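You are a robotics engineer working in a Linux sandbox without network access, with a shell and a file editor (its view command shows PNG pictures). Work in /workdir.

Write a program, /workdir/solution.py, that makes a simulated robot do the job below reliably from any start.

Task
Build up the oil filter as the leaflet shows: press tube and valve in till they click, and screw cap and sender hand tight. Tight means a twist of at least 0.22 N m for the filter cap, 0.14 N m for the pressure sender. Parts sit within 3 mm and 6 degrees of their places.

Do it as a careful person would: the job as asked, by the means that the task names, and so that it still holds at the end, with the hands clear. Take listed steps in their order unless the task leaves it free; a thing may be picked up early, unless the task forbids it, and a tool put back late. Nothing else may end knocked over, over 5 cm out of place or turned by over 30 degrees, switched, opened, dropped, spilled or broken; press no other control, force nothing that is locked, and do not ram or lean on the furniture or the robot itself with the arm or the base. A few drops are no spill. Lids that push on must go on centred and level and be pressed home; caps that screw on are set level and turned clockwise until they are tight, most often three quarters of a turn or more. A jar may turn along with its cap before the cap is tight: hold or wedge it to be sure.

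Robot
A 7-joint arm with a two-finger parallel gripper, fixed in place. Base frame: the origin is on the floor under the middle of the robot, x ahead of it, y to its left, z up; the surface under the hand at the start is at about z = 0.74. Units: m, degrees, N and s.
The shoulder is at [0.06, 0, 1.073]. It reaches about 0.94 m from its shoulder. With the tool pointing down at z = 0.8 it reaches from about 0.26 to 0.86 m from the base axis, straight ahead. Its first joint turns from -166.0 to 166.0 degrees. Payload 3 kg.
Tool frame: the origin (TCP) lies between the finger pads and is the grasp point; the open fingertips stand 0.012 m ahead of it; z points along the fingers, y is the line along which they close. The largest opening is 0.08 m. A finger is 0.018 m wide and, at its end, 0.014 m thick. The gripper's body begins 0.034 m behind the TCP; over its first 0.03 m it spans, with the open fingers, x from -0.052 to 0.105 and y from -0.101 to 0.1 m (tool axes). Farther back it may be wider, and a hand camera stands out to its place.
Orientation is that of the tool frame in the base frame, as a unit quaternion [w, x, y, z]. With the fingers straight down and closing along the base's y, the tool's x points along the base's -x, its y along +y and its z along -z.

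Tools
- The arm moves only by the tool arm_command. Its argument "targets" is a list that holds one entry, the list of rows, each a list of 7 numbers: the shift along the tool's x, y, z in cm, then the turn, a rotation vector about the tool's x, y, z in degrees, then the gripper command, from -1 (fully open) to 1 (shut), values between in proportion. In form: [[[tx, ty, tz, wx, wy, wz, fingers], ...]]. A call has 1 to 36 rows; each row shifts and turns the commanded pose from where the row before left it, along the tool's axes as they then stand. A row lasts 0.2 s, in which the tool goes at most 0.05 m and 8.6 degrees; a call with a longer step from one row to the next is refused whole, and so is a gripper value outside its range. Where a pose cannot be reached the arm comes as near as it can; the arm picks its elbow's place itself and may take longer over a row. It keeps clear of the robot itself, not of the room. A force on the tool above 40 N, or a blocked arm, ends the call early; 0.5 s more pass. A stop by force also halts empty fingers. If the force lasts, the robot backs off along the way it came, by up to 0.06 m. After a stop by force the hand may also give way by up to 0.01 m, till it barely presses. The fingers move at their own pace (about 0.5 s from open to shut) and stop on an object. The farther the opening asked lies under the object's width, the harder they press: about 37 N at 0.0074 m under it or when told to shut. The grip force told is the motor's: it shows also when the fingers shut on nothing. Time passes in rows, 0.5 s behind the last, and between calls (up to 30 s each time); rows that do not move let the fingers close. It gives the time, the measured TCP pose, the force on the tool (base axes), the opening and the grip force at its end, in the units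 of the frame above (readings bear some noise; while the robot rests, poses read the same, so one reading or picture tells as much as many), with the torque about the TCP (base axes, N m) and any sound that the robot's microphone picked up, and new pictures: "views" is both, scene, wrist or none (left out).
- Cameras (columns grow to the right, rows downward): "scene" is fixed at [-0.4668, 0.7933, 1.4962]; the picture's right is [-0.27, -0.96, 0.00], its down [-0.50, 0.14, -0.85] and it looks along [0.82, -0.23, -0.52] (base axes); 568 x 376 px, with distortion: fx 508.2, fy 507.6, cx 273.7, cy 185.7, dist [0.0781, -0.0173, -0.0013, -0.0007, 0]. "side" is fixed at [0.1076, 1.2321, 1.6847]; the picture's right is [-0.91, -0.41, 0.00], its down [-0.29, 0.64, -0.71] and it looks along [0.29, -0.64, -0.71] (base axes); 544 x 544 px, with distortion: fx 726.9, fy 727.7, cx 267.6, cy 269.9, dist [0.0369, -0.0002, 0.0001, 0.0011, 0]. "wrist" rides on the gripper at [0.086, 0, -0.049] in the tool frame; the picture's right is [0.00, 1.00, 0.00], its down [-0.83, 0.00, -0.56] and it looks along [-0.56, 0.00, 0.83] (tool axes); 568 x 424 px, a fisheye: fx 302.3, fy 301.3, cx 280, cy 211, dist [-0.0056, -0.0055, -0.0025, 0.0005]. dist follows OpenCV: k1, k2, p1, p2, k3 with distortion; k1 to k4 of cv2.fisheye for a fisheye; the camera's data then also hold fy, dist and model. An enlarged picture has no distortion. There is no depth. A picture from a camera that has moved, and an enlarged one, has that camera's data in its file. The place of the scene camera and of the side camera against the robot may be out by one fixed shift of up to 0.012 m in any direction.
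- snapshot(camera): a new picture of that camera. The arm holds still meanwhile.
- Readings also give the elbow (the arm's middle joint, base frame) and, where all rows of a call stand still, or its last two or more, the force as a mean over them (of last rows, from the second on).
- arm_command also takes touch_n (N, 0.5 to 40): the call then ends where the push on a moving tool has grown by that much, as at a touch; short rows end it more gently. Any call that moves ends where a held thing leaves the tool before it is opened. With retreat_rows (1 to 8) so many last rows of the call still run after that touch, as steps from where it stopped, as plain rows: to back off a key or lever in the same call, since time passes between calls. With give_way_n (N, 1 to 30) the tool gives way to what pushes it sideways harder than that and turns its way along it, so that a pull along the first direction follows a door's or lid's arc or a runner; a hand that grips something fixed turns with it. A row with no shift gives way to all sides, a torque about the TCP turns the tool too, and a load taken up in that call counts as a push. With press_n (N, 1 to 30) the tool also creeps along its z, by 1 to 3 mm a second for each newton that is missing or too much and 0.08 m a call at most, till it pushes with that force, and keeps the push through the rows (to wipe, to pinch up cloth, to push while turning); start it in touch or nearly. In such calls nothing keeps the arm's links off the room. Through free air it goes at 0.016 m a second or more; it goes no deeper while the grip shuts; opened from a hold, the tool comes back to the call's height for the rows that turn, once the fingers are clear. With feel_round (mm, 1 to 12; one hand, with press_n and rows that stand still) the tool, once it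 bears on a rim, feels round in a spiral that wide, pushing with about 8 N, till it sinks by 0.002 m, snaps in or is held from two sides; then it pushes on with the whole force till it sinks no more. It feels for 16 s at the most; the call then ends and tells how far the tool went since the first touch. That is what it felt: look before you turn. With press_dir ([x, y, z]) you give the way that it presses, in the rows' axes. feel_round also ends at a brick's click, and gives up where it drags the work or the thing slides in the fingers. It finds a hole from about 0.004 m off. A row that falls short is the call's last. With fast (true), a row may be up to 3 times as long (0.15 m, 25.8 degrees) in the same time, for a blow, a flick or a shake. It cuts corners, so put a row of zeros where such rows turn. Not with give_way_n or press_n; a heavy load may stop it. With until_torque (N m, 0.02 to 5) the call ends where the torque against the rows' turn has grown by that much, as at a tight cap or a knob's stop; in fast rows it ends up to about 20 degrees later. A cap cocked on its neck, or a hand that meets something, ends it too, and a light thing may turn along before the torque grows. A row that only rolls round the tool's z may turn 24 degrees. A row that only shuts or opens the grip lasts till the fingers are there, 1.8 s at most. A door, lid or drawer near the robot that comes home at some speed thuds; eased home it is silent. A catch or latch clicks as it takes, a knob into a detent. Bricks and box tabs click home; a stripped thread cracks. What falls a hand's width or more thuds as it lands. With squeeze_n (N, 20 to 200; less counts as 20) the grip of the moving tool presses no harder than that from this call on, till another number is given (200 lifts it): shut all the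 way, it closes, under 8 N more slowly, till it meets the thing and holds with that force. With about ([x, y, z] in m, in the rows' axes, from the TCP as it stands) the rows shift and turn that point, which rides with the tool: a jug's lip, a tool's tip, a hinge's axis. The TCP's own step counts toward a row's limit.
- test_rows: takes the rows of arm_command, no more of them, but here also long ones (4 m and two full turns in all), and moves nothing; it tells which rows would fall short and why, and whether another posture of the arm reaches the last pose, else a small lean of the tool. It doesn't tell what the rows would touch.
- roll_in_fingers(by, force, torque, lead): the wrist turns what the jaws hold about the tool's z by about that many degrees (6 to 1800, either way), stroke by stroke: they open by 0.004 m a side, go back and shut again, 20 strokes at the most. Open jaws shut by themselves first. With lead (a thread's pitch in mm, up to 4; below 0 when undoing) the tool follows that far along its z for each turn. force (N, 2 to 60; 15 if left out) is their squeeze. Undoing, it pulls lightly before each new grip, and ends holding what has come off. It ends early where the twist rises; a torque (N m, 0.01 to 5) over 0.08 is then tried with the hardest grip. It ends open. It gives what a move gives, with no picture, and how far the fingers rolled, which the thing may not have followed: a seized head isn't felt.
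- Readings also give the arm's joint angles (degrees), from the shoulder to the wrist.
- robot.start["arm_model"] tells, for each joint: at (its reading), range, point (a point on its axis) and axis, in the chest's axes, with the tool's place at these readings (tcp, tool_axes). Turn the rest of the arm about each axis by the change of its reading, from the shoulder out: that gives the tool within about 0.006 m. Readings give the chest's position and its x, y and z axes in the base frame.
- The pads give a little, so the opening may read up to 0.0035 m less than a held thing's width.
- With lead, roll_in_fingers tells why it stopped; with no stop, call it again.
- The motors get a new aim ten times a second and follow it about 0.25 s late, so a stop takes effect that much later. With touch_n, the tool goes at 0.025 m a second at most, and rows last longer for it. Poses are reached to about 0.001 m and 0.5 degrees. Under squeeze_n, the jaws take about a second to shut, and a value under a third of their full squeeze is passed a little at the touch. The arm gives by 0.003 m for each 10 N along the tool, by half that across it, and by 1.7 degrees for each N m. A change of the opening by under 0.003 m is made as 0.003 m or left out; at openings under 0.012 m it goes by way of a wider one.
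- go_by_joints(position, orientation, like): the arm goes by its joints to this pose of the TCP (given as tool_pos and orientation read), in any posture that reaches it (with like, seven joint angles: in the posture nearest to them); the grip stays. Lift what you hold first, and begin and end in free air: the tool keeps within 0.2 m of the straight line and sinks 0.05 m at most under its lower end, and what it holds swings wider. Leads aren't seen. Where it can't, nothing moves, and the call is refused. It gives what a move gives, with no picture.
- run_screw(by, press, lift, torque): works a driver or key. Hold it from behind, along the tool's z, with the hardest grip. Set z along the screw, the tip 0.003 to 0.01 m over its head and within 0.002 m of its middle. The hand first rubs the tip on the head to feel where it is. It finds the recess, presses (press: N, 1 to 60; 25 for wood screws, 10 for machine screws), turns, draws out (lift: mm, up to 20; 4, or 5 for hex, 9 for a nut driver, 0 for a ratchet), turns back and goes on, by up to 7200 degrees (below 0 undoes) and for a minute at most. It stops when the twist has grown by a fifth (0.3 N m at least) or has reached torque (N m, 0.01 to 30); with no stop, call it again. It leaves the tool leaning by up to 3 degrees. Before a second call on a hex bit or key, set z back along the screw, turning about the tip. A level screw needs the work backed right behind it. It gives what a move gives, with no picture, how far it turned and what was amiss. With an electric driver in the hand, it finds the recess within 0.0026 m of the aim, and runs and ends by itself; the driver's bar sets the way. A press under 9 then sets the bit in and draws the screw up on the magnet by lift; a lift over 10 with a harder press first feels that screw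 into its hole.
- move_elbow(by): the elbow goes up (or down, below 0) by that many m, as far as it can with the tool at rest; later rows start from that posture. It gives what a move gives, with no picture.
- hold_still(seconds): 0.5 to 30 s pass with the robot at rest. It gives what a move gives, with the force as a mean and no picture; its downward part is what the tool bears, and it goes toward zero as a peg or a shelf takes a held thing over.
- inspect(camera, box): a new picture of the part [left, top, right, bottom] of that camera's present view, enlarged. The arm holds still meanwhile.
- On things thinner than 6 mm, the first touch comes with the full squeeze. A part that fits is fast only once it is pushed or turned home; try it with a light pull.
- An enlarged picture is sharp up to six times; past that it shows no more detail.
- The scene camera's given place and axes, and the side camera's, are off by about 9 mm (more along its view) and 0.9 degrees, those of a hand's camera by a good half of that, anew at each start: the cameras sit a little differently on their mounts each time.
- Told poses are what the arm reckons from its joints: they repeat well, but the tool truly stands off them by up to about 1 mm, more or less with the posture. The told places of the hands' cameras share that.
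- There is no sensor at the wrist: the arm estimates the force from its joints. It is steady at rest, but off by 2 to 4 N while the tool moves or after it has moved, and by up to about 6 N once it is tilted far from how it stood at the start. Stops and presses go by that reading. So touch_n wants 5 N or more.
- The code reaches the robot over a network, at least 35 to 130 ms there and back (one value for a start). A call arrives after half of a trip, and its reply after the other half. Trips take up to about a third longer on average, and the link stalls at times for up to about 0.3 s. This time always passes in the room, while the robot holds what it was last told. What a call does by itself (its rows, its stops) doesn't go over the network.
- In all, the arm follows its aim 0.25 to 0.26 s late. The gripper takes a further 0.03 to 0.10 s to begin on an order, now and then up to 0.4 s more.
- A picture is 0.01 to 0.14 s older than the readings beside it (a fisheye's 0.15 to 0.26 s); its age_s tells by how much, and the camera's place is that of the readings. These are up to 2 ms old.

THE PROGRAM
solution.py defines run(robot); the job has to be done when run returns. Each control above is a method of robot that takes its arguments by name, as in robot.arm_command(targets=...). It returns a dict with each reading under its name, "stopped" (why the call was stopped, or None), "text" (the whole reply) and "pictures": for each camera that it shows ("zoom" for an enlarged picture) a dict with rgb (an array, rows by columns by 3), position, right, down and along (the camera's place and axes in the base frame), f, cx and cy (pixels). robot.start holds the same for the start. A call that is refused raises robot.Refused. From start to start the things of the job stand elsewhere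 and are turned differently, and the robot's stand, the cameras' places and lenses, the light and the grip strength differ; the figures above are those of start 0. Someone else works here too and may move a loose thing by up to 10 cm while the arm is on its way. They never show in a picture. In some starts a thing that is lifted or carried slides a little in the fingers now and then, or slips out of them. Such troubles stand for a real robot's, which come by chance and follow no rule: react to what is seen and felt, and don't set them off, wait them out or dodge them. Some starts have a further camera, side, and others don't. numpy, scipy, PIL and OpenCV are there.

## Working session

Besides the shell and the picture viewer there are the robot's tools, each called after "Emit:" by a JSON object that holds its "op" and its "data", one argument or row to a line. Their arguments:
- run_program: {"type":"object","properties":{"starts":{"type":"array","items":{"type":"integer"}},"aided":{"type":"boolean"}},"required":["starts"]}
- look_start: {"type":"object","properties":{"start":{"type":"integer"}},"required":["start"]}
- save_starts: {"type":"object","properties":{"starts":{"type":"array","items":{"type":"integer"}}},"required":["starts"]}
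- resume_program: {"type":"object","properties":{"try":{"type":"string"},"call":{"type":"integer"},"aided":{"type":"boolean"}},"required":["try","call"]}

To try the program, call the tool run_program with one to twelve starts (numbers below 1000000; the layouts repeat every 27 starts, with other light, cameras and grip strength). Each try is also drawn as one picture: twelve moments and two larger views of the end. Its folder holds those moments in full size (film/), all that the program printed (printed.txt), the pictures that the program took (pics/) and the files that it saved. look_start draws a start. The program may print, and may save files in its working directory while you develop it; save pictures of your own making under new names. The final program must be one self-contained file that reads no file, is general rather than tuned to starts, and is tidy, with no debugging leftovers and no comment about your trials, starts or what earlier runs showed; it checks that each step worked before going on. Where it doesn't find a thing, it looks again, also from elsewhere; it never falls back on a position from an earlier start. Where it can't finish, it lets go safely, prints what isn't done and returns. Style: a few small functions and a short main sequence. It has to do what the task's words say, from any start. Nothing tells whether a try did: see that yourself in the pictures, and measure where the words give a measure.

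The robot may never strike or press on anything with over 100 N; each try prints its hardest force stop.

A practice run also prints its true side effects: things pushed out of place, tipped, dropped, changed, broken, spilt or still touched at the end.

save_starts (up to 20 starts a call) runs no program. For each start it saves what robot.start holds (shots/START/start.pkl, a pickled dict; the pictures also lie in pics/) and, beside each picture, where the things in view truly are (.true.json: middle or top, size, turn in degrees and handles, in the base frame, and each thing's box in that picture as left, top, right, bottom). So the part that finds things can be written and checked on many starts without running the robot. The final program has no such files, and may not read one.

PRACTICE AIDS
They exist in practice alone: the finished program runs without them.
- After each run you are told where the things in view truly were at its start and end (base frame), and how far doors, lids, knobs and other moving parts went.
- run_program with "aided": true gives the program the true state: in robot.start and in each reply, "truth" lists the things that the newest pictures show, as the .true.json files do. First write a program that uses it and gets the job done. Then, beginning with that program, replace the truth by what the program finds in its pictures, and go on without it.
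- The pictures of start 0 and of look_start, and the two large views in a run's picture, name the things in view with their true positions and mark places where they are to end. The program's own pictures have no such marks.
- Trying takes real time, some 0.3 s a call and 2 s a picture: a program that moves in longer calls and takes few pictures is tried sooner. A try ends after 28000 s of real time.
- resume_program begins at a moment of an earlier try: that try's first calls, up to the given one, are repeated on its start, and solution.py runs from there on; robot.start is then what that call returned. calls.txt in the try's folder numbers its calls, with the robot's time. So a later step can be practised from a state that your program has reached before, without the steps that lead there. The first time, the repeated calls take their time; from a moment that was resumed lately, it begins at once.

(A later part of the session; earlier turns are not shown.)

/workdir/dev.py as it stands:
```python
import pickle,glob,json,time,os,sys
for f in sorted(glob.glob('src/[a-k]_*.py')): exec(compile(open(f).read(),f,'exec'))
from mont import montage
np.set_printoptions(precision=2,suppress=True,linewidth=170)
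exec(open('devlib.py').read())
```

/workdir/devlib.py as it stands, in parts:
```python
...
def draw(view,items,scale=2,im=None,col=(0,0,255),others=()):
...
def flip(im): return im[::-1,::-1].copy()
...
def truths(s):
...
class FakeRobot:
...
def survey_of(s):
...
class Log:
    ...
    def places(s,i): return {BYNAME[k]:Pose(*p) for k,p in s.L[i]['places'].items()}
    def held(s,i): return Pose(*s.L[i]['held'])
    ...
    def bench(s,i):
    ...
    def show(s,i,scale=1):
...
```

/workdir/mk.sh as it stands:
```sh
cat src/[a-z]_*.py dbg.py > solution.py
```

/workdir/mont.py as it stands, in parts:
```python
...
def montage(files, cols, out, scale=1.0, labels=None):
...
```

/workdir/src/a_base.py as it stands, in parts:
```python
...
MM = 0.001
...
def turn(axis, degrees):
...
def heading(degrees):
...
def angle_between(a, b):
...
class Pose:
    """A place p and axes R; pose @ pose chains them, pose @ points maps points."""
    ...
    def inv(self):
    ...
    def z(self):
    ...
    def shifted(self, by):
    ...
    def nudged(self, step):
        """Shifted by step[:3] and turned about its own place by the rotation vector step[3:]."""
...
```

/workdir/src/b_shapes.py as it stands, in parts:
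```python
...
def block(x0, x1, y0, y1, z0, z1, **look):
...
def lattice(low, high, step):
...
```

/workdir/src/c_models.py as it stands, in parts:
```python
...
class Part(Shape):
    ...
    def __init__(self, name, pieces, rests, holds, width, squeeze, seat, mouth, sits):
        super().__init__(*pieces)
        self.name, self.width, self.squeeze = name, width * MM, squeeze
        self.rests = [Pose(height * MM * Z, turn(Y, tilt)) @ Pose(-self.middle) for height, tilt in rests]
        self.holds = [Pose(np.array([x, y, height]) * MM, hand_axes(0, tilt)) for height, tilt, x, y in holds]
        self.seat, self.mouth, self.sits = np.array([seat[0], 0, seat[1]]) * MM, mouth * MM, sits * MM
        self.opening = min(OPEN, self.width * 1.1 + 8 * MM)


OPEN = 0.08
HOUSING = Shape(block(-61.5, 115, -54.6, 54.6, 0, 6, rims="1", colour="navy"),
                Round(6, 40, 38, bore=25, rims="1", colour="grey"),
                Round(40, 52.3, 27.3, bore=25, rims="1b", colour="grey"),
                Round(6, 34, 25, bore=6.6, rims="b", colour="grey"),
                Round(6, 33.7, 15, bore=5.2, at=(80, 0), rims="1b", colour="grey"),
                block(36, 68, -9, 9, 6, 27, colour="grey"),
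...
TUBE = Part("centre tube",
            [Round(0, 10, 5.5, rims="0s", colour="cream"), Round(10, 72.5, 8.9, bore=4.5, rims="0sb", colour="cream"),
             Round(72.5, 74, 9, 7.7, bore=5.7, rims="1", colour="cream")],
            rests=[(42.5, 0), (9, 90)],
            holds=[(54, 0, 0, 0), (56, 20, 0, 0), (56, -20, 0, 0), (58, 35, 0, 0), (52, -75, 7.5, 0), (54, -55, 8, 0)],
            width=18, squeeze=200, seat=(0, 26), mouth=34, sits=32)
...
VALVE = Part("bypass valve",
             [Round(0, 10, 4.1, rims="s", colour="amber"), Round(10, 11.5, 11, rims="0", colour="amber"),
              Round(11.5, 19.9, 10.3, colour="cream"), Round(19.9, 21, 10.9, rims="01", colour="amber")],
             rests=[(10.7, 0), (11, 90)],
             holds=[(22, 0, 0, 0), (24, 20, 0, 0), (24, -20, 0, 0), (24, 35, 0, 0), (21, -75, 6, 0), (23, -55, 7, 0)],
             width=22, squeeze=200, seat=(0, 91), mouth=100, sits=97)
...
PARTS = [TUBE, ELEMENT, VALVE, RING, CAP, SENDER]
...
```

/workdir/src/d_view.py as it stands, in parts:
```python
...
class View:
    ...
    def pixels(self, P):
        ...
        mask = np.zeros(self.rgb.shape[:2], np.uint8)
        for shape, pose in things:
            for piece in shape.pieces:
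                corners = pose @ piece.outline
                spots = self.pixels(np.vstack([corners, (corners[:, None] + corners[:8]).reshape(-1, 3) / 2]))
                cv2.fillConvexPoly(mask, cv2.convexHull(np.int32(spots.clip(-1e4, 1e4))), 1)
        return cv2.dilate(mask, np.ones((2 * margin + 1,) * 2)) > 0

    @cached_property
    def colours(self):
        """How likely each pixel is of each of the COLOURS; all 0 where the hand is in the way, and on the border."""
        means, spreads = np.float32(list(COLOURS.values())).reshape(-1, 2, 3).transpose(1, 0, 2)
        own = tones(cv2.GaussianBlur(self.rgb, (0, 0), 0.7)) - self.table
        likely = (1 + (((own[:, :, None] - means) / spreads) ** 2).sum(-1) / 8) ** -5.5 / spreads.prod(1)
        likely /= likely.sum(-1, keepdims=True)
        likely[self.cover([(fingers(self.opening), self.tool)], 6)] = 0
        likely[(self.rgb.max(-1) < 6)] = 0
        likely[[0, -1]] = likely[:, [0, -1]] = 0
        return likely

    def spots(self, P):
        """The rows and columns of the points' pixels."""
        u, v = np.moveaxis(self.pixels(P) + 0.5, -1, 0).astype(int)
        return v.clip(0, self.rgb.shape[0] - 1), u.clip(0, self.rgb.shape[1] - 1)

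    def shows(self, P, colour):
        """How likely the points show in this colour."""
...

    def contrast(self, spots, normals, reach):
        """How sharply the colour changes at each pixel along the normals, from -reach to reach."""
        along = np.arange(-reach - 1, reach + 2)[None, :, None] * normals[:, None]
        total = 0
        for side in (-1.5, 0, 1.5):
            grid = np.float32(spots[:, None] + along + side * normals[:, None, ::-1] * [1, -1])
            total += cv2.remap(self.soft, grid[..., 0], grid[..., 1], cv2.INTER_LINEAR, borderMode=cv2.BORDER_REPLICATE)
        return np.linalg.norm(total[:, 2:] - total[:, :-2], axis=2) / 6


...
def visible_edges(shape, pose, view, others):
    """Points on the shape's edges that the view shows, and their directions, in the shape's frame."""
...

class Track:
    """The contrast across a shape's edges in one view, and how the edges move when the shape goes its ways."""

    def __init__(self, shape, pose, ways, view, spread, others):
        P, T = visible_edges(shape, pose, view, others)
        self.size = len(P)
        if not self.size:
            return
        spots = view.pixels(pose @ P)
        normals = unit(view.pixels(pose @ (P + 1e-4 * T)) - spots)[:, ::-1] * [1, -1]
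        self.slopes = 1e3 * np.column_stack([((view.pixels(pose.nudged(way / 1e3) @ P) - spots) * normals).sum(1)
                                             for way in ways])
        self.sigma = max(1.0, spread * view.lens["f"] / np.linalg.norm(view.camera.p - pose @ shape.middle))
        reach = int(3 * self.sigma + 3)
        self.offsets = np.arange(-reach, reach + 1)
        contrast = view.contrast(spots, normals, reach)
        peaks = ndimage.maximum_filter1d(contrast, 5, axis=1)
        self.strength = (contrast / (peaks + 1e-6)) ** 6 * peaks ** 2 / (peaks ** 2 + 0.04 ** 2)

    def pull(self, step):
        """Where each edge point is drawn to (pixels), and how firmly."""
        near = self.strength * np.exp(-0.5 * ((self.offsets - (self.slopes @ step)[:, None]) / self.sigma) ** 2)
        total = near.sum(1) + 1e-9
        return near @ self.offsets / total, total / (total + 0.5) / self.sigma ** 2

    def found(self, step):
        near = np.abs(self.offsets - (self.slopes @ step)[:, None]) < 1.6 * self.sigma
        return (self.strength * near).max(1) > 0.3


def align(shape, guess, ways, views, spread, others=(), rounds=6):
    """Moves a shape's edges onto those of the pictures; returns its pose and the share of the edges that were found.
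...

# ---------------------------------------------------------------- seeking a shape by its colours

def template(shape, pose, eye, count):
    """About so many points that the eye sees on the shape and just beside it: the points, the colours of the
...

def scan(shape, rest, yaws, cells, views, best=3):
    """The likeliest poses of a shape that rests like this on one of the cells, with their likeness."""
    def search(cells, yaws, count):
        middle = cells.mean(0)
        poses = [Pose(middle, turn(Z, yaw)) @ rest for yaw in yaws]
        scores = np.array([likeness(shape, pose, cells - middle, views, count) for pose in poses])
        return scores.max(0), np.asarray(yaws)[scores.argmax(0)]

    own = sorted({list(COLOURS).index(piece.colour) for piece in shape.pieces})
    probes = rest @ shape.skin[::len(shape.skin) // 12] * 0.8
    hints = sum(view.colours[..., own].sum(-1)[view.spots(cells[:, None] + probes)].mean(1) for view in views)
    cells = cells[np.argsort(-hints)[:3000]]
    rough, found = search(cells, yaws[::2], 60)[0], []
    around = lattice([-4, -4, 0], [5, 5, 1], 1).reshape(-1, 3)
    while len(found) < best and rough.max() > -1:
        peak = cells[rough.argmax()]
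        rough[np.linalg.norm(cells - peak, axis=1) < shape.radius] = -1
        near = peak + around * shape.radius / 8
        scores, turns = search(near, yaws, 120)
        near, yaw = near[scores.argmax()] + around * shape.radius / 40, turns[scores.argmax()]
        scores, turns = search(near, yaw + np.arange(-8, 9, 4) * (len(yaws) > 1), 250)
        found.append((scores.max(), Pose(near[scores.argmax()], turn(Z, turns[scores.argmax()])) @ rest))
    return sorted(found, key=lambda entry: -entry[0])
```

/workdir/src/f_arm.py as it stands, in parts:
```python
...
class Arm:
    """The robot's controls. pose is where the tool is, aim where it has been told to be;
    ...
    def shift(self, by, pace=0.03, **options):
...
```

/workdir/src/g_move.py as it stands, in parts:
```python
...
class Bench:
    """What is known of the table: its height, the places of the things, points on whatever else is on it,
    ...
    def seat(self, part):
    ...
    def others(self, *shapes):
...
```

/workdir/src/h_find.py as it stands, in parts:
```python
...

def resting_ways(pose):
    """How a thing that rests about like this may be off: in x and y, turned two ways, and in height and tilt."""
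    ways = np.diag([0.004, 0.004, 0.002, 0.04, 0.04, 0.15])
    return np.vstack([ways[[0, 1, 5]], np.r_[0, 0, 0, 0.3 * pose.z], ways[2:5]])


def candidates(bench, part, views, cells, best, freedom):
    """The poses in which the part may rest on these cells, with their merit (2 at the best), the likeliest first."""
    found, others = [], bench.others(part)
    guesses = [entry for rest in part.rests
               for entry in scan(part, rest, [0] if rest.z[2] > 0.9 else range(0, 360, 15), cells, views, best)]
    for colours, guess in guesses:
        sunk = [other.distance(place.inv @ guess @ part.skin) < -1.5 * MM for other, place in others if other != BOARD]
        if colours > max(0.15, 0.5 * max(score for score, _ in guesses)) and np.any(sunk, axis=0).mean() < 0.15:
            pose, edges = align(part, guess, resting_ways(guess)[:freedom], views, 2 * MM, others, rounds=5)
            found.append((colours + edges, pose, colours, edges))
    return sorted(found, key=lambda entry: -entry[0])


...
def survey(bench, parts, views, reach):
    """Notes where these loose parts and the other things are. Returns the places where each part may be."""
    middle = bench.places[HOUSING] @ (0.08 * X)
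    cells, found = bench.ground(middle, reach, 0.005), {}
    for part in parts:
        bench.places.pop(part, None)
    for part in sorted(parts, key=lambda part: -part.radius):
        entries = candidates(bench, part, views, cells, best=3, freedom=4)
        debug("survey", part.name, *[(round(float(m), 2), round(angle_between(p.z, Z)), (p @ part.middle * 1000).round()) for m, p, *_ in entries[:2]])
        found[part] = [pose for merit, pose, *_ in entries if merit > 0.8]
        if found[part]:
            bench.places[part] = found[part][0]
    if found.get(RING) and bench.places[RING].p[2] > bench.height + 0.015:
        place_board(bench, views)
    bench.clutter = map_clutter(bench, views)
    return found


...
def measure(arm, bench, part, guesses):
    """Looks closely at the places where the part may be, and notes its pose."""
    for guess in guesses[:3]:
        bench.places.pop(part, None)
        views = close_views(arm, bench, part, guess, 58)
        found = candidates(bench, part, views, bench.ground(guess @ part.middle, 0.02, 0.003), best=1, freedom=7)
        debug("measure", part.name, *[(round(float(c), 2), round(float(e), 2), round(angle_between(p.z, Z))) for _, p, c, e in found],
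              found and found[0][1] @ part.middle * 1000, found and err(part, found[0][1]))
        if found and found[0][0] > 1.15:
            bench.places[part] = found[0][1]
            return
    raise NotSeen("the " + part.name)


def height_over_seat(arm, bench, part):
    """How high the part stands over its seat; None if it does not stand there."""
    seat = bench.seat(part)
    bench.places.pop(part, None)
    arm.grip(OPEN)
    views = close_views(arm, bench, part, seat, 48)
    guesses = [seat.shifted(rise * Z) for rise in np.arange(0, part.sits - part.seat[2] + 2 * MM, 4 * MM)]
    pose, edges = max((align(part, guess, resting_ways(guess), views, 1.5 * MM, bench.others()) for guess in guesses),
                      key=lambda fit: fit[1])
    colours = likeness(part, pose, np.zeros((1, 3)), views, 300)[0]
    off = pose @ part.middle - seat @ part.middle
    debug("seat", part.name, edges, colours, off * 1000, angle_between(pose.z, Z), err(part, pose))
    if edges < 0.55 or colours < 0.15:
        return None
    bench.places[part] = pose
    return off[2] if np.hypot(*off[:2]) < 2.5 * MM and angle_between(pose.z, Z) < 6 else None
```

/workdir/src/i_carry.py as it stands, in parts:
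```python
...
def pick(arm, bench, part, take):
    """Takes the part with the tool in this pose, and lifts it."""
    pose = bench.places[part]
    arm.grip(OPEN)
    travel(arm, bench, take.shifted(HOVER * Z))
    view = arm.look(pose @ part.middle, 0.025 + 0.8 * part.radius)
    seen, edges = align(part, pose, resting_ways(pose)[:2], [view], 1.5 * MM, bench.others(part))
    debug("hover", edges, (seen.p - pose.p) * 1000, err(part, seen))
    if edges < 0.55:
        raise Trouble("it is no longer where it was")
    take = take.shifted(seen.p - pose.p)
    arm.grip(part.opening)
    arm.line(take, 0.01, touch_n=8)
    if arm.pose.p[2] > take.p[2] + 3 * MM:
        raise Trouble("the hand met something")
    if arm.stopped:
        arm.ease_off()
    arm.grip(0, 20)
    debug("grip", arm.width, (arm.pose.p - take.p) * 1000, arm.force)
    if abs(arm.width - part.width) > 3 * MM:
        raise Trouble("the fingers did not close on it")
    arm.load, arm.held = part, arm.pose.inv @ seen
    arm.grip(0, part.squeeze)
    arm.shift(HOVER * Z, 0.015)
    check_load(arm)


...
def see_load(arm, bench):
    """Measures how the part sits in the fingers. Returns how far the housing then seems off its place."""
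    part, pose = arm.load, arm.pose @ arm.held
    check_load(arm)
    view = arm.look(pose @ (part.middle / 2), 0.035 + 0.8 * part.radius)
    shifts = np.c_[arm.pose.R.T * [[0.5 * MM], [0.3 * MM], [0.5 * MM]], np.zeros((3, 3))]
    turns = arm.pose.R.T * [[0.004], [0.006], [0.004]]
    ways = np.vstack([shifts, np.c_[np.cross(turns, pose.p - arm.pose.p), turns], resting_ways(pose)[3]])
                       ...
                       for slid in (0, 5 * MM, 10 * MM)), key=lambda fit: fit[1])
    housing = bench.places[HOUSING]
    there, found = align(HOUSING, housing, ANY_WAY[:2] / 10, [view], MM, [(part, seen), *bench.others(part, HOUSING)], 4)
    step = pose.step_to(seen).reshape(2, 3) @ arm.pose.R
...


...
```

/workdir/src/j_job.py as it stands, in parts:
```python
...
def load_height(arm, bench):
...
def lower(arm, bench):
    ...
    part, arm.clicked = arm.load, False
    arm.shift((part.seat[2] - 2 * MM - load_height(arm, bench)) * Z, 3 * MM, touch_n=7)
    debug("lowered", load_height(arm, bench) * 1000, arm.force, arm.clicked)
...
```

View /workdir/v/a.png

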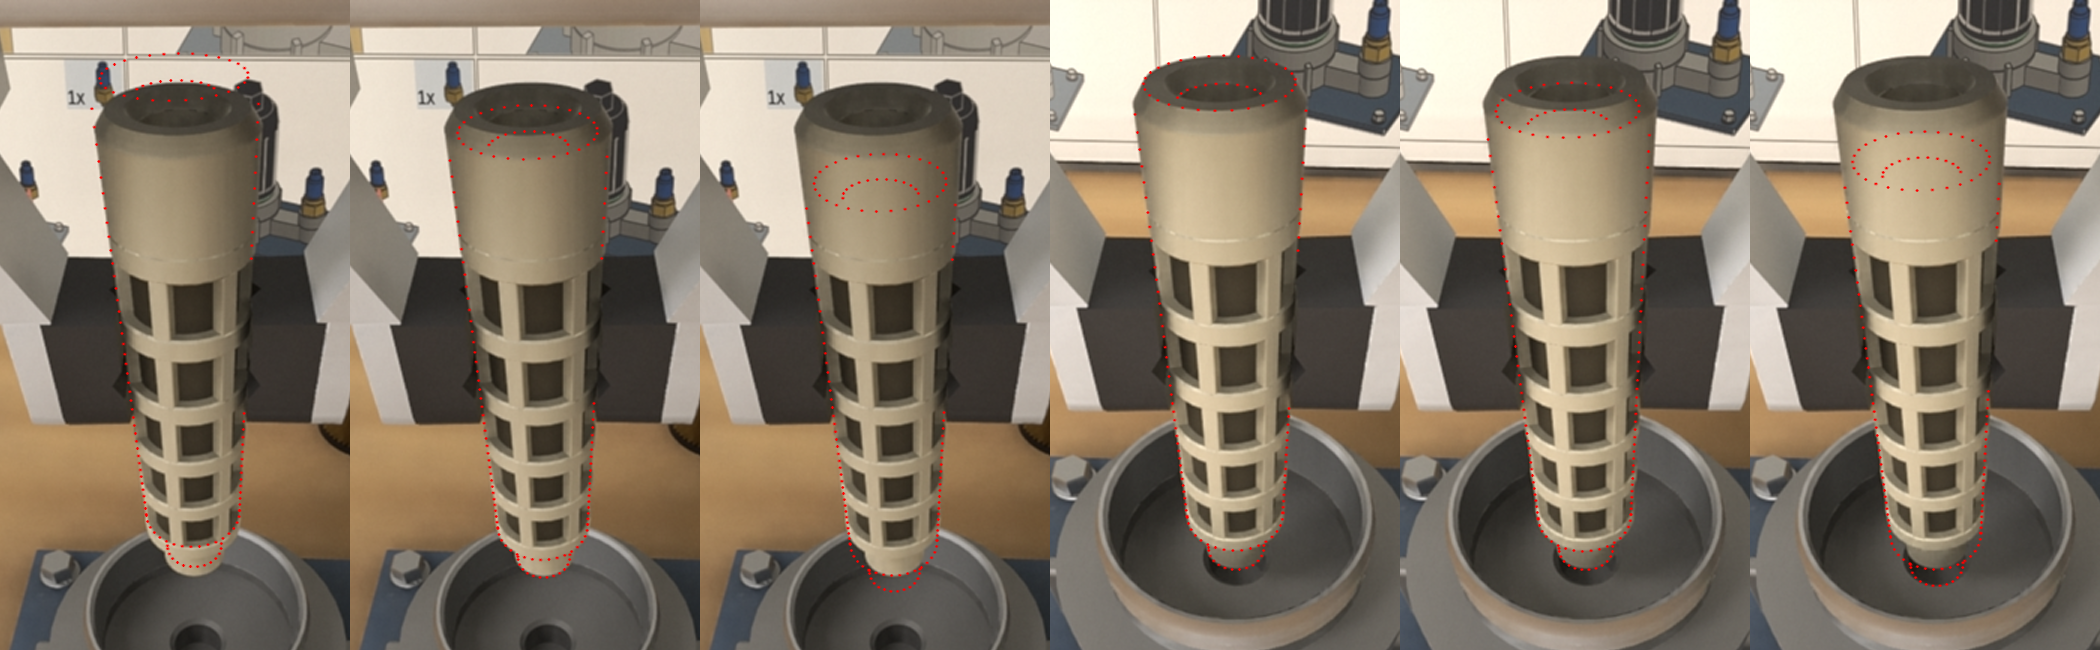

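```bash
cd /workdir && python - <<'E'
p='src/d_view.py'; s=open(p).read()
s=s.replace('''    def contrast(self, spots, normals, reach):''','''    @cached_property
    def ridges(self):
        """How clearly an edge runs through each pixel, for eight directions along it."""
        dx, dy = (cv2.Sobel(self.soft, -1, *order, scale=1 / 8) for order in ((1, 0), (0, 1)))
        across = np.stack([np.linalg.norm(dx * sin - dy * cos, axis=2)
                           for cos, sin, _ in np.float32([heading(22.5 * k) for k in range(8)])], -1)
        steepest = across.max(-1, keepdims=True) + 1e-6
        crest = (steepest / ndimage.maximum_filter(steepest, 3)) ** 6
        return crest * (across / steepest) ** 8 * steepest ** 2 / (steepest ** 2 + 0.03 ** 2)

    def contrast(self, spots, normals, reach):''')
s=s.replace('''class Track:''','''def snap(shape, guess, ways, ranges, views, others):
    """Tries every whole number of each of the ways within its range; returns the pose whose edges show best."""
    counts = lattice(*np.transpose(ranges) + [[0], [1]], 1).reshape(-1, len(ways))
    nudges, scores = counts @ ways, -0.008 * np.linalg.norm(counts, axis=1)
    turns = Rotation.from_rotvec(nudges[:, 3:]).as_matrix() @ guess.R
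    for view in views:
        P, T = visible_edges(shape, guess, view, others)
        du, dv = (view.pixels(guess @ (P + 1e-4 * T)) - view.pixels(guess @ P)).T
        directions = np.rint(np.degrees(np.arctan2(dv, du)) / 22.5).astype(int) % 8
        slack = 2 * int(0.5 * MM * view.lens["f"] / np.linalg.norm(view.camera.p - guess @ shape.middle) + 0.5) + 1
        ridges = cv2.blur(cv2.dilate(view.ridges, np.ones((slack, slack))), (slack, slack))
        rows, columns = view.spots(P @ turns.transpose(0, 2, 1) + (guess.p + nudges[:, :3])[:, None])
        scores += ridges[rows, columns, directions].sum(1) / max(len(P), 1) / len(views)
    return guess.nudged(nudges[scores.argmax()])


class Track:''')
open(p,'w').write(s)
E
cat > q3.py <<'E'
exec(open('dev.py').read())
L=Log('035_start0'); ims=[]
def ways_about(tool,pose,shifts,turns):
    turns=tool.R.T*np.array(turns)[:,None]
    return np.vstack([np.c_[tool.R.T*np.array(shifts)[:,None],np.zeros((3,3))], np.c_[np.cross(turns,pose.p-tool.p),turns]])
for i in (13,14):
  for g in ([2.4,0,49.8],[2.4,0,48.8],[0,0,53.8],[2.4,0,42],[-2,0,49],[5,0,47]):
   for rot in (0,6):
    v=L.view(i); b=L.bench(i); held=Pose(R=turn(Y,rot))@Pose(np.array(g)*MM,L.held(13).R); pose=v.tool@held
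    t=time.time()
    W=ways_about(v.tool,pose,[MM]*3,[0.02]*3)
    p=snap(TUBE,pose,W[[0,2,4]],[(-7,7),(-10,10),(-8,8)],[v],b.others(TUBE)); t1=time.time()-t
    p2,s=align(TUBE,p,ways_about(v.tool,p,[.5*MM,.3*MM,.5*MM],[.004,.006,.004]),[v],0.6*MM,b.others(TUBE),3)
    print(i,g,rot,(v.tool.inv@p).p*1e3,(v.tool.inv@p2).p*1e3,round(angle_between(p2.z,-v.tool.z),1),round(s,2),round(t1,2),round(time.time()-t,2))
E
python q3.py
```

```text
13 [2.4, 0, 49.8] 0 [ 1.4  -0.   50.75] [ 2.19 -0.33 50.12] 0.1 0.81 0.28 0.31
13 [2.4, 0, 49.8] 6 [ 1.64 -0.   50.73] [ 2.29 -0.43 50.5 ] 2.1 0.74 0.19 0.21
13 [2.4, 0, 48.8] 0 [ 1.38 -0.   50.75] [ 2.18 -0.33 50.12] 0.1 0.81 0.18 0.2
13 [2.4, 0, 48.8] 6 [ 1.59 -0.   50.73] [ 2.29 -0.43 50.5 ] 2.1 0.75 0.18 0.2
13 [0, 0, 53.8] 0 [ 1.08 -0.   50.8 ] [ 2.16 -0.33 50.14] 0.1 0.82 0.18 0.21
13 [0, 0, 53.8] 6 [ 1.41 -0.   50.84] [ 2.28 -0.43 50.5 ] 2.1 0.74 0.18 0.21
13 [2.4, 0, 42] 0 [ 1.24  0.   50.95] [ 2.17 -0.33 50.13] 0.1 0.81 0.17 0.2
13 [2.4, 0, 42] 6 [ 3.95  0.   47.65] [ 3.92 -0.23 48.24] 5.0 0.71 0.18 0.21
13 [-2, 0, 49] 0 [ 0.98 -0.   51.04] [ 2.15 -0.33 50.15] 0.1 0.81 0.18 0.2
13 [-2, 0, 49] 6 [ 1.2  -0.   51.13] [ 2.27 -0.43 50.51] 2.2 0.74 0.21 0.25
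13 [5, 0, 47] 0 [ 0.94 -0.   50.9 ] [ 2.15 -0.33 50.14] 0.1 0.82 0.26 0.28
13 [5, 0, 47] 6 [ 1.19 -0.   51.01] [ 2.15 -0.34 50.16] 0.1 0.83 0.17 0.19
14 [2.4, 0, 49.8] 0 [ 1.4  -0.   50.75] [ 2.24 -0.38 50.09] 0.1 0.91 0.22 0.26
14 [2.4, 0, 49.8] 6 [ 1.64 -0.   50.73] [ 2.36 -0.24 50.5 ] 2.2 0.83 0.23 0.27
14 [2.4, 0, 48.8] 0 [ 1.38 -0.   50.75] [ 2.24 -0.38 50.09] 0.1 0.91 0.23 0.27
14 [2.4, 0, 48.8] 6 [ 1.59 -0.   50.73] [ 2.36 -0.24 50.5 ] 2.2 0.83 0.23 0.27
14 [0, 0, 53.8] 0 [ 1.08 -0.   50.8 ] [ 2.22 -0.38 50.09] 0.1 0.91 0.23 0.27
14 [0, 0, 53.8] 6 [ 1.41 -0.   50.84] [ 2.36 -0.24 50.5 ] 2.2 0.85 0.24 0.28
14 [2.4, 0, 42] 0 [ 2.08  0.   49.9 ] [ 2.43 -0.27 50.42] 2.0 0.83 0.26 0.3
14 [2.4, 0, 42] 6 [ 3.12 -0.   48.79] [ 3.78 -0.43 48.04] 3.6 0.73 0.21 0.25
14 [-2, 0, 49] 0 [ 0.96  0.   51.08] [ 2.42 -0.28 50.43] 2.0 0.82 0.27 0.31
14 [-2, 0, 49] 6 [ 1.2   0.   51.13] [ 2.43 -0.34 50.42] 1.9 0.79 0.24 0.28
14 [5, 0, 47] 0 [ 1.88 -0.   50.8 ] [ 2.43 -0.28 50.41] 2.0 0.83 0.23 0.27
14 [5, 0, 47] 6 [ 2.11 -0.   50.81] [ 2.43 -0.27 50.44] 2.1 0.85 0.23 0.28
```

```bash
cd /workdir && python - <<'E'
p='src/d_view.py'; s=open(p).read()
a=s.index('def snap('); b=s.index('class Track:')
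s=s[:a]+s[b:]
s=s.replace('''

# ---------------------------------------------------------------- seeking a shape by its colours''','''

def snap(shape, guess, nudges, costs, views, others):
    """The guess with that one of the nudges with which the edges show best."""
    scores, turns = -costs, Rotation.from_rotvec(nudges[:, 3:]).as_matrix() @ guess.R
    for view in views:
        P, T = visible_edges(shape, guess, view, others)
        du, dv = (view.pixels(guess @ (P + 1e-4 * T)) - view.pixels(guess @ P)).T
        directions = np.rint(np.degrees(np.arctan2(dv, du)) / 22.5).astype(int) % 8
        slack = 2 * round(0.5 * MM * view.lens["f"] / np.linalg.norm(view.camera.p - guess @ shape.middle)) + 1
        ridges = cv2.blur(cv2.dilate(view.ridges, np.ones((slack, slack))), (slack, slack))
        rows, columns = view.spots(P @ turns.transpose(0, 2, 1) + (guess.p + nudges[:, :3])[:, None])
        scores += ridges[rows, columns, directions].sum(1) / max(len(P), 1) / len(views)
    return guess.nudged(nudges[scores.argmax()])


def fit(part, guess, pivot, reach, views, others, give=(0.4,) * 6):
    """The part's pose in the views, and the share of its edges that were found. It is sought up to reach off the
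    guess, in mm along the pivot's axes and in degrees about them, and then refined with that much give."""
    shifts, turns = pivot.R.T * MM, pivot.R.T * np.radians(1)
    ways = np.block([[shifts, 0 * shifts], [np.cross(turns, guess.p - pivot.p), turns]])
    counts = lattice(-np.array(reach), np.array(reach) + 1, 1).reshape(-1, 6)
    pose = snap(part, guess, counts @ ways, 0.008 * np.linalg.norm(counts, axis=1), views, others)
    ways = np.vstack([ways * np.array(give)[:, None], np.r_[0, 0, 0, 0.1 * pose.z]])
    return max((align(part, pose @ Pose(R=turn(Z, spin)), ways, views, 0.6 * MM, others, 3) for spin in part.spins),
               key=lambda found: found[1])


# ---------------------------------------------------------------- seeking a shape by its colours''')
open(p,'w').write(s)

p='src/c_models.py'; s=open(p).read()
s=s.replace('''        self.opening = min(OPEN, self.width * 1.1 + 8 * MM)
''','''        self.opening = min(OPEN, self.width * 1.1 + 8 * MM)
        self.spins = range(0, 60, 10) if any(isinstance(piece, Prism) for piece in pieces) else [0]
''')
open(p,'w').write(s)

p='src/h_find.py'; s=open(p).read()
a=s.index('def resting_ways('); b=s.index('def candidates(')
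s=s[:a]+s[b:]
s=s.replace('def candidates(bench, part, views, cells, best, freedom):','def candidates(bench, part, views, cells, best):')
s=s.replace('''            pose, edges = align(part, guess, resting_ways(guess)[:freedom], views, 2 * MM, others, rounds=5)
''','''            reach = (3, 3, 1, 0, 0, 0 if guess.z[2] > 0.9 else 4)
            pose, edges = fit(part, guess, Pose(guess @ part.middle), reach, views, others, (1, 1, 0.4, 0.4, 0.4, 1))
''')
s=s.replace(', best=3, freedom=4)',', best=3)').replace(', best=1, freedom=7)',', best=1)')
s=s.replace('''    guesses = [seat.shifted(rise * Z) for rise in np.arange(0, part.sits - part.seat[2] + 2 * MM, 4 * MM)]
    pose, edges = max((align(part, guess, resting_ways(guess), views, 1.5 * MM, bench.others()) for guess in guesses),
                      key=lambda fit: fit[1])
''','''    guess = seat.shifted((part.sits - part.seat[2]) / 2 * Z)
    pose, edges = fit(part, guess, guess, (2, 2, 7, 2, 2, 0), views, bench.others())
''')
open(p,'w').write(s)

p='src/i_carry.py'; s=open(p).read()
s=s.replace('''    seen, edges = align(part, pose, resting_ways(pose)[:2], [view], 1.5 * MM, bench.others(part))
''','''    seen, edges = fit(part, pose, Pose(pose.p), (3, 3, 0, 0, 0, 0), [view], bench.others(part), (1, 1, 0, 0, 0, 0))
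''')
a=s.index('    shifts = np.c_[arm.pose.R.T'); b=s.index('    housing = bench.places[HOUSING]\n    there')
s=s[:a]+'''    seen, edges = fit(part, pose, arm.pose, (7, 0, 10, 0, 8, 0), [view], bench.others(part))
'''+s[b:]
open(p,'w').write(s)

p='src/j_job.py'; s=open(p).read()
s=s.replace("arm.shift((part.seat[2] - 2 * MM - load_height(arm, bench)) * Z, 3 * MM, touch_n=7)","arm.shift((part.seat[2] - 8 * MM - load_height(arm, bench)) * Z, 3 * MM, touch_n=7)")
open(p,'w').write(s)
E
cat > q4.py <<'E'
exec(open('dev.py').read())
import io
for s in [int(a) for a in sys.argv[1:]]:
    H,M,V=survey_of(s); th=truths(s)
    arm=Arm(FakeRobot(s)); b=Bench(arm); b.height=H.p[2]; b.places[HOUSING]=H
    t=time.time(); out=[]
    debug=lambda *a: out.append(a)
    survey(b,PARTS,V,0.4)
    print('--',s,'%.0fs'%(time.time()-t),*['%s %s e%.0f'%(a[1].split()[-1],[x[0] for x in a[2:]],np.linalg.norm(a[2][2]-np.array(th[a[1]]['centre'])*1e3) if a[1] in th and len(a)>2 else -1) for a in out if a[0]=='survey'])
E
(python q4.py 0 4 5 6 7 1 > v/o1.txt &  python q4.py 12 18 19 22 2 > v/o2.txt; wait; cat v/o1.txt v/o2.txt)
```

```text
-- 0 17s cap [1.49, 1.31] e2 element [1.77, 0.81] e2 tube [1.64] e2 ring [1.82] e1 sender [1.6, 0.94] e2 valve [1.75] e1
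-- 4 21s cap [1.42, 1.17] e2 element [1.72, 1.49] e1 tube [1.67, 1.11] e2 ring [1.73] e4 sender [1.51, 0.99] e2 valve [1.63, 1.18] e1
-- 5 18s cap [1.45, 1.04] e2 element [1.45, 0.47] e2 tube [1.61, 1.05] e0 ring [1.74] e1 sender [1.61, 1.1] e2 valve [1.65, 0.91] e1
-- 6 24s cap [1.6, 1.4] e1 element [1.37, 0.59] e2 tube [1.67, 1.18] e1 ring [1.72] e1 sender [1.53, 1.08] e1 valve [1.66, 1.1] e1
-- 7 22s cap [1.39, 1.39] e26 element [1.35, 0.58] e5 tube [1.71, 1.16] e2 ring [1.69] e4 sender [1.54, 1.19] e4 valve [1.73, 1.05] e4
-- 1 18s cap [1.55, 1.32] e2 element [1.45, 0.46] e1 tube [1.59, 1.03] e2 ring [1.81] e2 sender [1.72, 1.13] e3 valve [1.62, 1.1] e1
-- 12 19s cap [1.48, 1.2] e4 element [1.82, 1.8] e3 tube [1.73, 1.15] e1 ring [1.83] e1 sender [1.66, 1.07] e0 valve [1.68, 0.85] e2
-- 18 19s cap [1.54, 1.02] e1 element [1.75, 0.89] e2 tube [1.54, 1.06] e1 ring [1.79] e1 sender [1.63, 1.02] e2 valve [1.69, 1.17] e2
-- 19 21s cap [1.46, 0.95] e1 element [1.77, 0.96] e1 tube [1.52, 0.98] e2 ring [1.77] e1 sender [1.57] e1 valve [1.55, 1.06] e1
-- 22 20s cap [1.53, 1.03] e2 element [1.8, 1.04] e2 tube [1.61, 1.13] e1 ring [1.68] e2 sender [1.6, 0.99] e3 valve [1.71] e5
-- 2 18s cap [1.48, 1.04] e1 element [1.71, 0.83] e1 tube [1.63, 0.97] e3 ring [1.78] e1 sender [1.66, 1.01] e1 valve [1.74, 1.07] e1
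```

```bash
cd /workdir && python - <<'E'
p='src/h_find.py'; s=open(p).read()
s=s.replace('''    guesses = [entry for rest in part.rests
               for entry in scan(part, rest, [0] if rest.z[2] > 0.9 else range(0, 360, 15), cells, views, best)]
''','''    guesses = [entry for rest in part.rests
               for yaws in ([[0]] if rest.z[2] > 0.9 else [range(0, 180, 15), range(180, 360, 15)])
               for entry in scan(part, rest, yaws, cells, views, best)]
''').replace("views, cells, best=3)","views, cells, best=2)")
open(p,'w').write(s)
E
(python q4.py 0 4 5 6 7 1 > v/o1.txt &  python q4.py 12 18 19 22 2 > v/o2.txt; wait; cat v/o1.txt v/o2.txt); sh mk.sh
```

```text
-- 0 22s cap [1.49, 1.31] e2 element [1.77, 0.81] e2 tube [1.64] e2 ring [1.82] e1 sender [1.6, 1.3] e2 valve [1.75] e1
-- 4 23s cap [1.43, 1.17] e2 element [1.72, 0.89] e1 tube [1.67, 1.18] e2 ring [1.73] e4 sender [1.53, 1.51] e2 valve [1.63, 1.18] e1
-- 5 18s cap [1.45, 1.23] e2 element [1.45, 0.69] e2 tube [1.61, 1.05] e0 ring [1.74] e1 sender [1.61, 1.12] e2 valve [1.65, 1.06] e1
-- 6 23s cap [1.6, 1.46] e1 element [1.37, 0.64] e2 tube [1.67, 1.16] e1 ring [1.72] e1 sender [1.53, 1.14] e1 valve [1.66, 1.13] e1
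-- 7 16s cap [1.52, 1.42] e4 element [1.35, 0.59] e5 tube [1.71, 1.16] e2 ring [1.69] e4 sender [1.54, 1.38] e4 valve [1.73, 1.07] e4
-- 1 16s cap [1.55, 1.33] e2 element [1.45, 0.46] e1 tube [1.59, 1.03] e2 ring [1.81] e2 sender [1.72, 1.52] e3 valve [1.62, 1.09] e1
-- 12 21s cap [1.48, 1.48] e4 element [1.82, 1.8] e3 tube [1.73, 1.15] e1 ring [1.83] e1 sender [1.66, 1.28] e0 valve [1.68, 1.17] e2
-- 18 19s cap [1.54, 1.22] e1 element [1.75, 0.92] e2 tube [1.54, 1.06] e1 ring [1.79] e1 sender [1.63, 1.21] e2 valve [1.69, 1.17] e2
-- 19 20s cap [1.46, 0.97] e1 element [1.77, 0.96] e1 tube [1.52, 1.03] e2 ring [1.77] e1 sender [1.57, 1.22] e1 valve [1.55, 1.45] e1
-- 22 19s cap [1.53, 1.13] e2 element [1.8, 0.97] e2 tube [1.61, 1.12] e1 ring [1.68] e2 sender [1.6, 1.36] e3 valve [1.71] e5
-- 2 21s cap [1.48, 1.2] e1 element [1.71, 0.98] e1 tube [1.63, 0.99] e3 ring [1.78] e1 sender [1.66, 1.39] e1 valve [1.74] e1
```

Emit:
{"op": "run_program", "data": {
  "starts": [0],
  "aided": true
}}

```text
start 0: the program crashed; ended at 377 s after 205 calls; force stops 1, the hardest at 42 N; side effects: filter cap is still touched; picture: runs/036_start0/film.png
truly, at the start (base frame, m): filter element middle [0.585, 0.54, 0.771], turned 90.0 degrees; sealing ring middle [0.565, 0.363, 0.766], turned -43.0 degrees; centre tube middle [0.615, 0.452, 0.783], turned -43.0 degrees; bypass valve middle [0.365, 0.392, 0.751], turned -59.0 degrees; filter cap middle [0.366, 0.674, 0.773], turned -95.0 degrees; pressure sender middle [0.635, 0.239, 0.751], turned -2.0 degrees; slim relay middle [0.159, 0.716, 0.763], turned -45.0 degrees; cube relay middle [0.122, 0.753, 0.763], turned -45.0 degrees; cube relay middle [0.199, 0.756, 0.763], turned -45.0 degrees
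truly, at the end (base frame, m): filter element middle [0.442, 0.492, 0.807], turned 94.0 degrees; sealing ring middle [0.441, 0.492, 0.782], turned -11.0 degrees; centre tube middle [0.442, 0.491, 0.803], turned -31.0 degrees; bypass valve middle [0.445, 0.495, 0.846], turned -50.0 degrees; filter cap middle [0.435, 0.639, 0.843], turned 105.0 degrees; pressure sender middle [0.635, 0.239, 0.751], turned -2.0 degrees; leaflet middle [0.685, 0.706, 0.873], turned -45.0 degrees; fuse puller middle [0.238, 0.795, 0.765], turned -45.0 degrees; cube relay middle [0.199, 0.756, 0.763], turned -45.0 degrees; slim relay middle [0.159, 0.716, 0.763], turned -45.0 degrees; relay carrier middle [0.18, 0.774, 0.748], turned -45.0 degrees; parts board middle [0.592, 0.392, 0.752], turned -43.0 degrees; cube relay middle [0.202, 0.832, 0.763], turned -45.0 degrees; slim relay middle [0.162, 0.793, 0.763], turned -45.0 degrees; cube relay middle [0.122, 0.753, 0.763], turned -45.0 degrees
filter cap: it is no longer where it was
Traceback (most recent call last):
  File "solution.py", line 1504, in run
    main(Spy(robot))
    ~~~~^^^^^^^^^^^^
  File "solution.py", line 1451, in main
    while left and install(arm, bench, left[0]):
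                   ~~~~~~~^^^^^^^^^^^^^^^^^^^^^
  File "solution.py", line 1430, in install
    set_in(arm, bench, fetch(arm, bench, part))
    ~~~~~~^^^^^^^^^^^^^^^^^^^^^^^^^^^^^^^^^^^^^
  File "solution.py", line 1276, in set_in
    line_up(arm, bench, give)
    ~~~~~~~^^^^^^^^^^^^^^^^^^
  File "solution.py", line 1228, in line_up
    travel(arm, bench, give.shifted((clear - (give @ arm.held).p[2]) * Z))
    ~~~~~~^^^^^^^^^^^^^^^^^^^^^^^^^^^^^^^^^^^^^^^^^^^^^^^^^^^^^^^^^^^^^^^^
  File "solution.py", line 812, in travel
    arm.swing(end, last)
    ~~~~~~~~~^^^^^^^^^^^
  File "solution.py", line 676, in swing
    self.note(self.robot.go_by_joints(position=goal.p.tolist(), orientation=[w, x, y, z],
              ~~~~~~~~~~~~~~~~~~~~~~~^^^^^^^^^^^^^^^^^^^^^^^^^^^^^^^^^^^^^^^^^^^^^^^^^^^^
  File "solution.py", line 1497, in call
    reply = getattr(self.r, name)(**k)
Refused: it found no way there; nothing moved
```

```bash
cd /workdir && cat > dl.sh <<'E'
# compact debug log
f=$(ls -d runs/$1 | tail -1)/debug.txt
sed -E 's/  \[pic ([0-9]+) [a-z_]+\]/#\1 /g; s/array//g; s/ +/ /g; s/np.float64//g' $f | grep -v -E "${2:-^(#[0-9]+ )*(survey|board| ?cal|spot)}" | cut -c1-230
E
sh dl.sh 036_start0
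```

```text
housing [0.44 0.49 0.74] -44.988 [-3.34 -3.72 0.15 -7.22 -1.11 1.65]
===== centre tube None False t 41.354
#10 #11 measure centre tube (0.71, 0.9, 0) (0.36, 0.37, 90) [614.56 451.34 784.99] ERR [-0.4 -0.7 2. ] tilt 0.0/0
plan 1.0 (36.295559615205946, 0.0, 48.02692750648684, 0.0)
#12 hover 0.928 [-1.33 -0.49 0. ] ERR [-1.8 -1.2 2. ] tilt 0.0/0
grip 0.018 [-0.23 0.35 0.31] [ 2.2 0.4 -0.1]
#13 load 0.929 tool mm [-1.89 0.46 0.88] deg [-0.54 -0.2 ] housing 0.903 [0.12 0.13] ERR [-0.1 -0.1 0.2] tilt 0.6/0
#14 load 0.929 tool mm [ 0.16 -0.15 -0.08] deg [ 0.12 -0.05] housing 0.801 [-0.11 -0.25] ERR [ 0.3 -0. 0.7] tilt 0.1/0
 STOP stopped in row 7: the force on the tool changed by as much as was asked; the commanded pose now lies on the row's line, as far along as the tool got t 73.5 [ 0.1 -1. 1.1]
lowered 26.361 [ 0.1 -1. 1.1] False
 press 12 [-1.6 -2.9 12. ] [440.6 490.6 823.1] False
 press 18 [-2.7 -4.4 17.8] [440.9 490.8 823.3] False
 HEARD snap t 78.7
 press 24 [-3.6 -6.5 21.5] [440.9 490.8 821.8] True
released [-0.2 -0.4 0.2] [ -0.19 -0.22 -11.3 ]
#15 #16 seat centre tube 0.812 0.52 [-0.57 0.31 0.13] 0.252 ERR [-0.9 0.3 1.9] tilt 0.3/0
===== filter element None False t 167.078
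#20 #21 measure filter element (0.72, 0.91, 0) (0.36, 0.28, 90) (0.36, 0.2, 90) [584.59 539.63 773.73] ERR [-0.4 -0.4 2.7] tilt 0.4/0
plan 0.904 (42.71405871588365, 0.0, 48.02692750648684, 0.0)
#22 hover 0.958 [0.07 0.23 0. ] ERR [-0.3 -0.1 2.7] tilt 0.4/0
grip 0.045 [-0.07 0.14 -0.03] [ 1.4 -1.2 -0.3]
#23 load 0.919 tool mm [-0.27 -0.27 1.61] deg [-0.04 -0.11] housing 0.869 [0.23 0.48] ERR [ 0.2 -0.5 0.5] tilt 0.0/0
#24 load 0.89 tool mm [ 0.07 0.05 -0.03] deg [-0.05 0.03] housing 0.891 [0.36 1.1 ] ERR [-0.1 -0.6 1. ] tilt 0.0/0
 STOP stopped in row 25: the force on the tool changed by as much as was asked; the commanded pose now lies on the row's line, as far along as the tool got t 146.3 [ 2.1 -2.4 -0.9]
lowered 35.333 [ 2.1 -2.4 -0.9] False
released [ 2.6 -1.1 -1.4] [ 0.1 1.1 -0.1]
#25 #26 seat filter element 0.819 0.637 [-0.05 0.69 -1.03] 0.839 ERR [-0.4 -0.3 0.7] tilt 0.8/0
===== bypass valve None False t 278.79
#30 #31 measure bypass valve (0.87, 0.96, 1) (0.44, 0.43, 89) (0.46, 0.39, 91) [365.18 392.25 752.33] ERR [0.2 0.3 1.3] tilt 0.9/0
plan 1.0 (47.050858540469534, 0.0, 48.02692750648684, 0.0)
#32 hover 1.0 [-0.03 -0.11 0. ] ERR [0.1 0.1 1.3] tilt 0.9/0
grip 0.021 [ 0.25 0.36 -0.13] [ 2.2 0.4 -0.6]
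#33 load 0.895 tool mm [-3.75 -0.2 2.87] deg [-0.38 -2.24] housing 0.773 [0.19 0.38] ERR [ 1.9 2.6 -1.8] tilt 2.6/0
#34 load 0.934 tool mm [-0.09 0.01 -0.03] deg [-0.17 -0.24] housing 0.746 [0.24 0.62] ERR [ 1.8 2. -2. ] tilt 0.4/3
 STOP stopped in row 6: the force on the tool changed by as much as was asked; the commanded pose now lies on the row's line, as far along as the tool got t 206.4 [0.8 0. 0.2]
lowered 96.915 [0.8 0. 0.2] False
 press 12 [-1.3 -2.9 11.5] [441. 491.2 863.3] False
 press 18 [-0.3 -1.9 18.2] [441.4 491.9 863.4] False
 press 24 [ 4.1 2.4 22.5] [443.9 494.5 860.3] False
 press 30 [10.4 8.3 24.3] [446.2 496.4 853.6] False
 STOP stopped in row 5: the force on the tool passed its limit at 42 N (the readings are from after the stop); the commanded pose is now the measured one t 214.9 [0.3 0. 1. ]
 shove [0.3 0. 1. ] [446.4 496.2 850.5] False stopped in row 5: the force on the tool passed its limit at 42 N (the readings are from after the stop); the commanded pose is now the measured one
released [ 1.2 -1.1 -0.8] [ 0.1 0.3 -0.2]
#35 #36 seat bypass valve 0.606 0.353 [ 0.41 1.32 -2.02] 1.849 ERR [-2.9 -2.7 -4.8] tilt 1.8/47
===== sealing ring None False t 399.258
#40 #41 measure sealing ring (0.98, 0.91, 1) [564.46 362.87 769.43] ERR [-0.5 -0.1 3.4] tilt 0.8/0
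plan 0.737 (-27.264898941803192, 0.0, -1.9730724935131634, 0.0)
#42 hover 0.911 [-0.39 -0.31 0. ] ERR [-0.9 -0.4 3.4] tilt 0.8/0
grip 0.004 [0.28 0.11 0.07] [1.6 0.1 1.8]
#43 load 0.867 tool mm [-0.27 -0.73 2.11] deg [-0.92 -2.98] housing 0.867 [-0.38 -0.28] ERR [ 0.4 -0.7 0.4] tilt 3.1/1
#44 load 0.89 tool mm [ 0.42 -0.32 0.09] deg [-0.64 1.02] housing 0.903 [0.32 0.06] ERR [ 0.1 -0.1 0.3] tilt 1.4/3
#45 clings 0.004
#46 #47 seat sealing ring 0.938 0.583 [-0.92 -0.44 0.84] 0.402 ERR [-0.2 -1.4 2.6] tilt 0.4/0
===== filter cap None False t 511.326
#51 #52 measure filter cap (0.45, 0.71, 91) (0.43, 0.4, 89) (0.33, 0.25, 1) [365.58 674.74 776.98] ERR [-0.4 0.7 4. ] tilt 91.0/90
plan 0.628 (84.62807254801379, 21.014945616807267, -1.9730724935131634, 70.0)
#53 hover 0.066 [ 2.55 -0.4 0. ] ERR [-66.9 35.3 3. ] tilt 91.0/90
TROUBLE it is no longer where it was None
#54 #55 seat filter cap 0.299 0.078 [-3.76 1.1 5.25] 1.596 ERR [ 2.9 -146.9 64.5] tilt 1.6/90
===== filter cap None False t 582.932
#59 #60 measure filter cap (0.63, 0.85, 90) (0.56, 0.35, 90) (0.48, 0.22, 1) [434.49 639.04 776.07] ERR [-0.5 0. 2.1] tilt 90.0/90
plan 0.623 (-165.79724290977754, 20.032041031209104, -1.9730724935131634, 70.0)
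#61 hover 0.707 [1.74 0.8 0. ] ERR [1.2 0.8 2.1] tilt 90.0/90
grip 0.066 [-0.53 0.3 0.34] [2.9 0.5 0.8]
time 658.702
```

View /workdir/runs/036_start0/film.png

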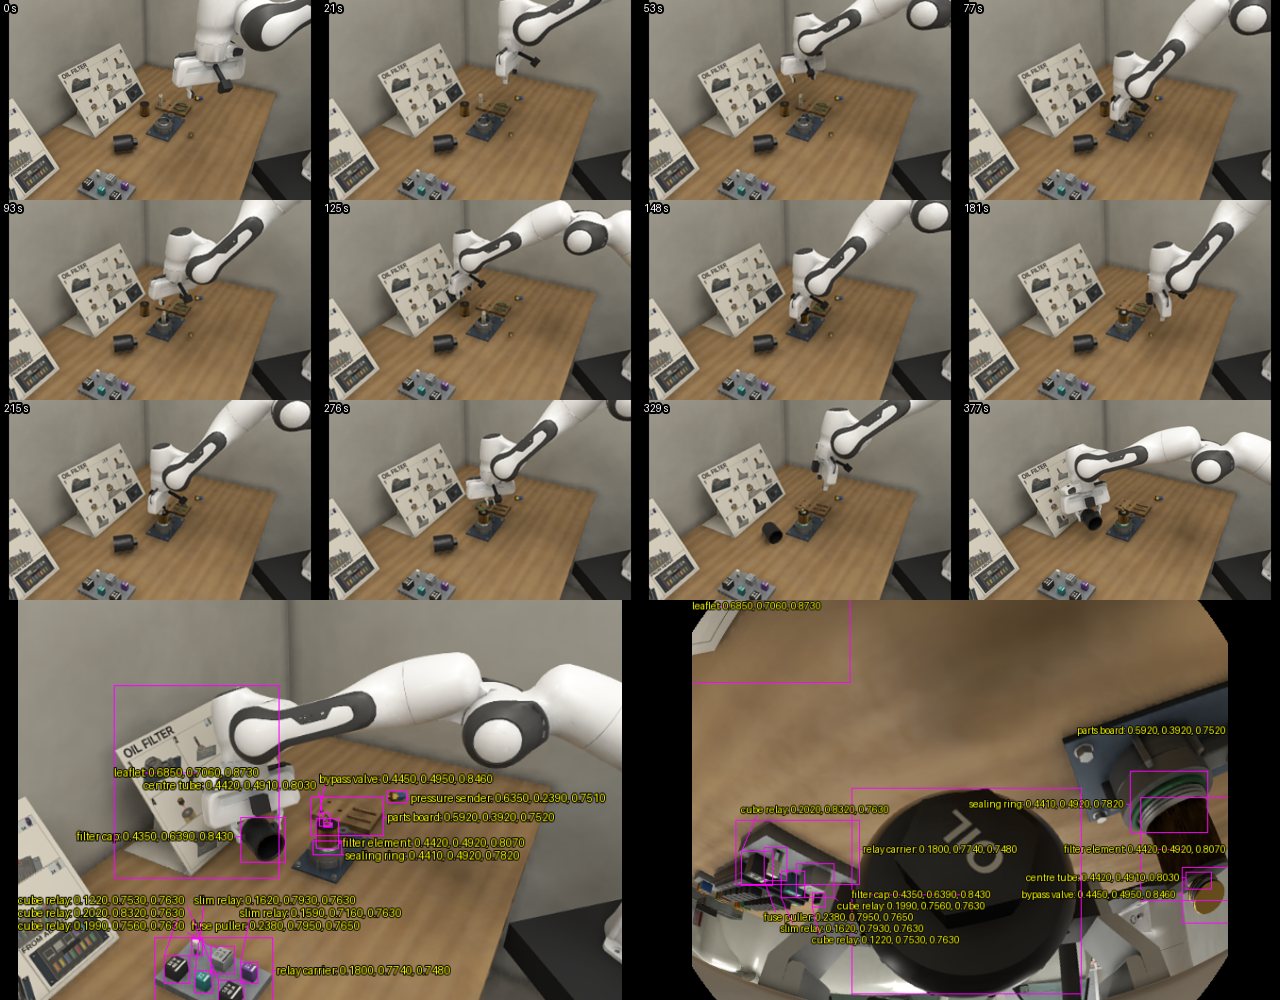

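```bash
cd /workdir && ls -l --time-style=full-iso runs/034_start*/debug.txt | awk '{print $7,$9}'; grep -h time runs/034_start*/debug.txt | head -3; cat > q1.py <<'E'
exec(open('dev.py').read())
L=Log('036_start0')
def crop(im,c,h=140): return cv2.resize(im[c[1]-h:c[1]+h,c[0]-h:c[0]+h],None,fx=2,fy=2,interpolation=cv2.INTER_CUBIC)
ims=[crop(L.show(33),(284,284)),crop(L.show(34),(284,284)),L.show(35),crop(flip(draw(L.view(32),[(VALVE,L.places(32)[VALVE])],1)),(284,284)),L.show(43),L.show(23)]
montage(ims,3,'v/a.png')
E
python q1.py
```

```text
10:33:43.248560800 runs/034_start1/debug.txt
10:34:38.135799972 runs/034_start12/debug.txt
10:33:42.413216831 runs/034_start18/debug.txt
10:33:56.499801842 runs/034_start19/debug.txt
10:33:55.379801892 runs/034_start2/debug.txt
10:33:56.660624537 runs/034_start22/debug.txt
10:33:54.648200742 runs/034_start5/debug.txt
10:34:12.483801124 runs/034_start6/debug.txt
10:33:41.433360856 runs/034_start7/debug.txt
time 44.767
time 71.36
time 44.665
```

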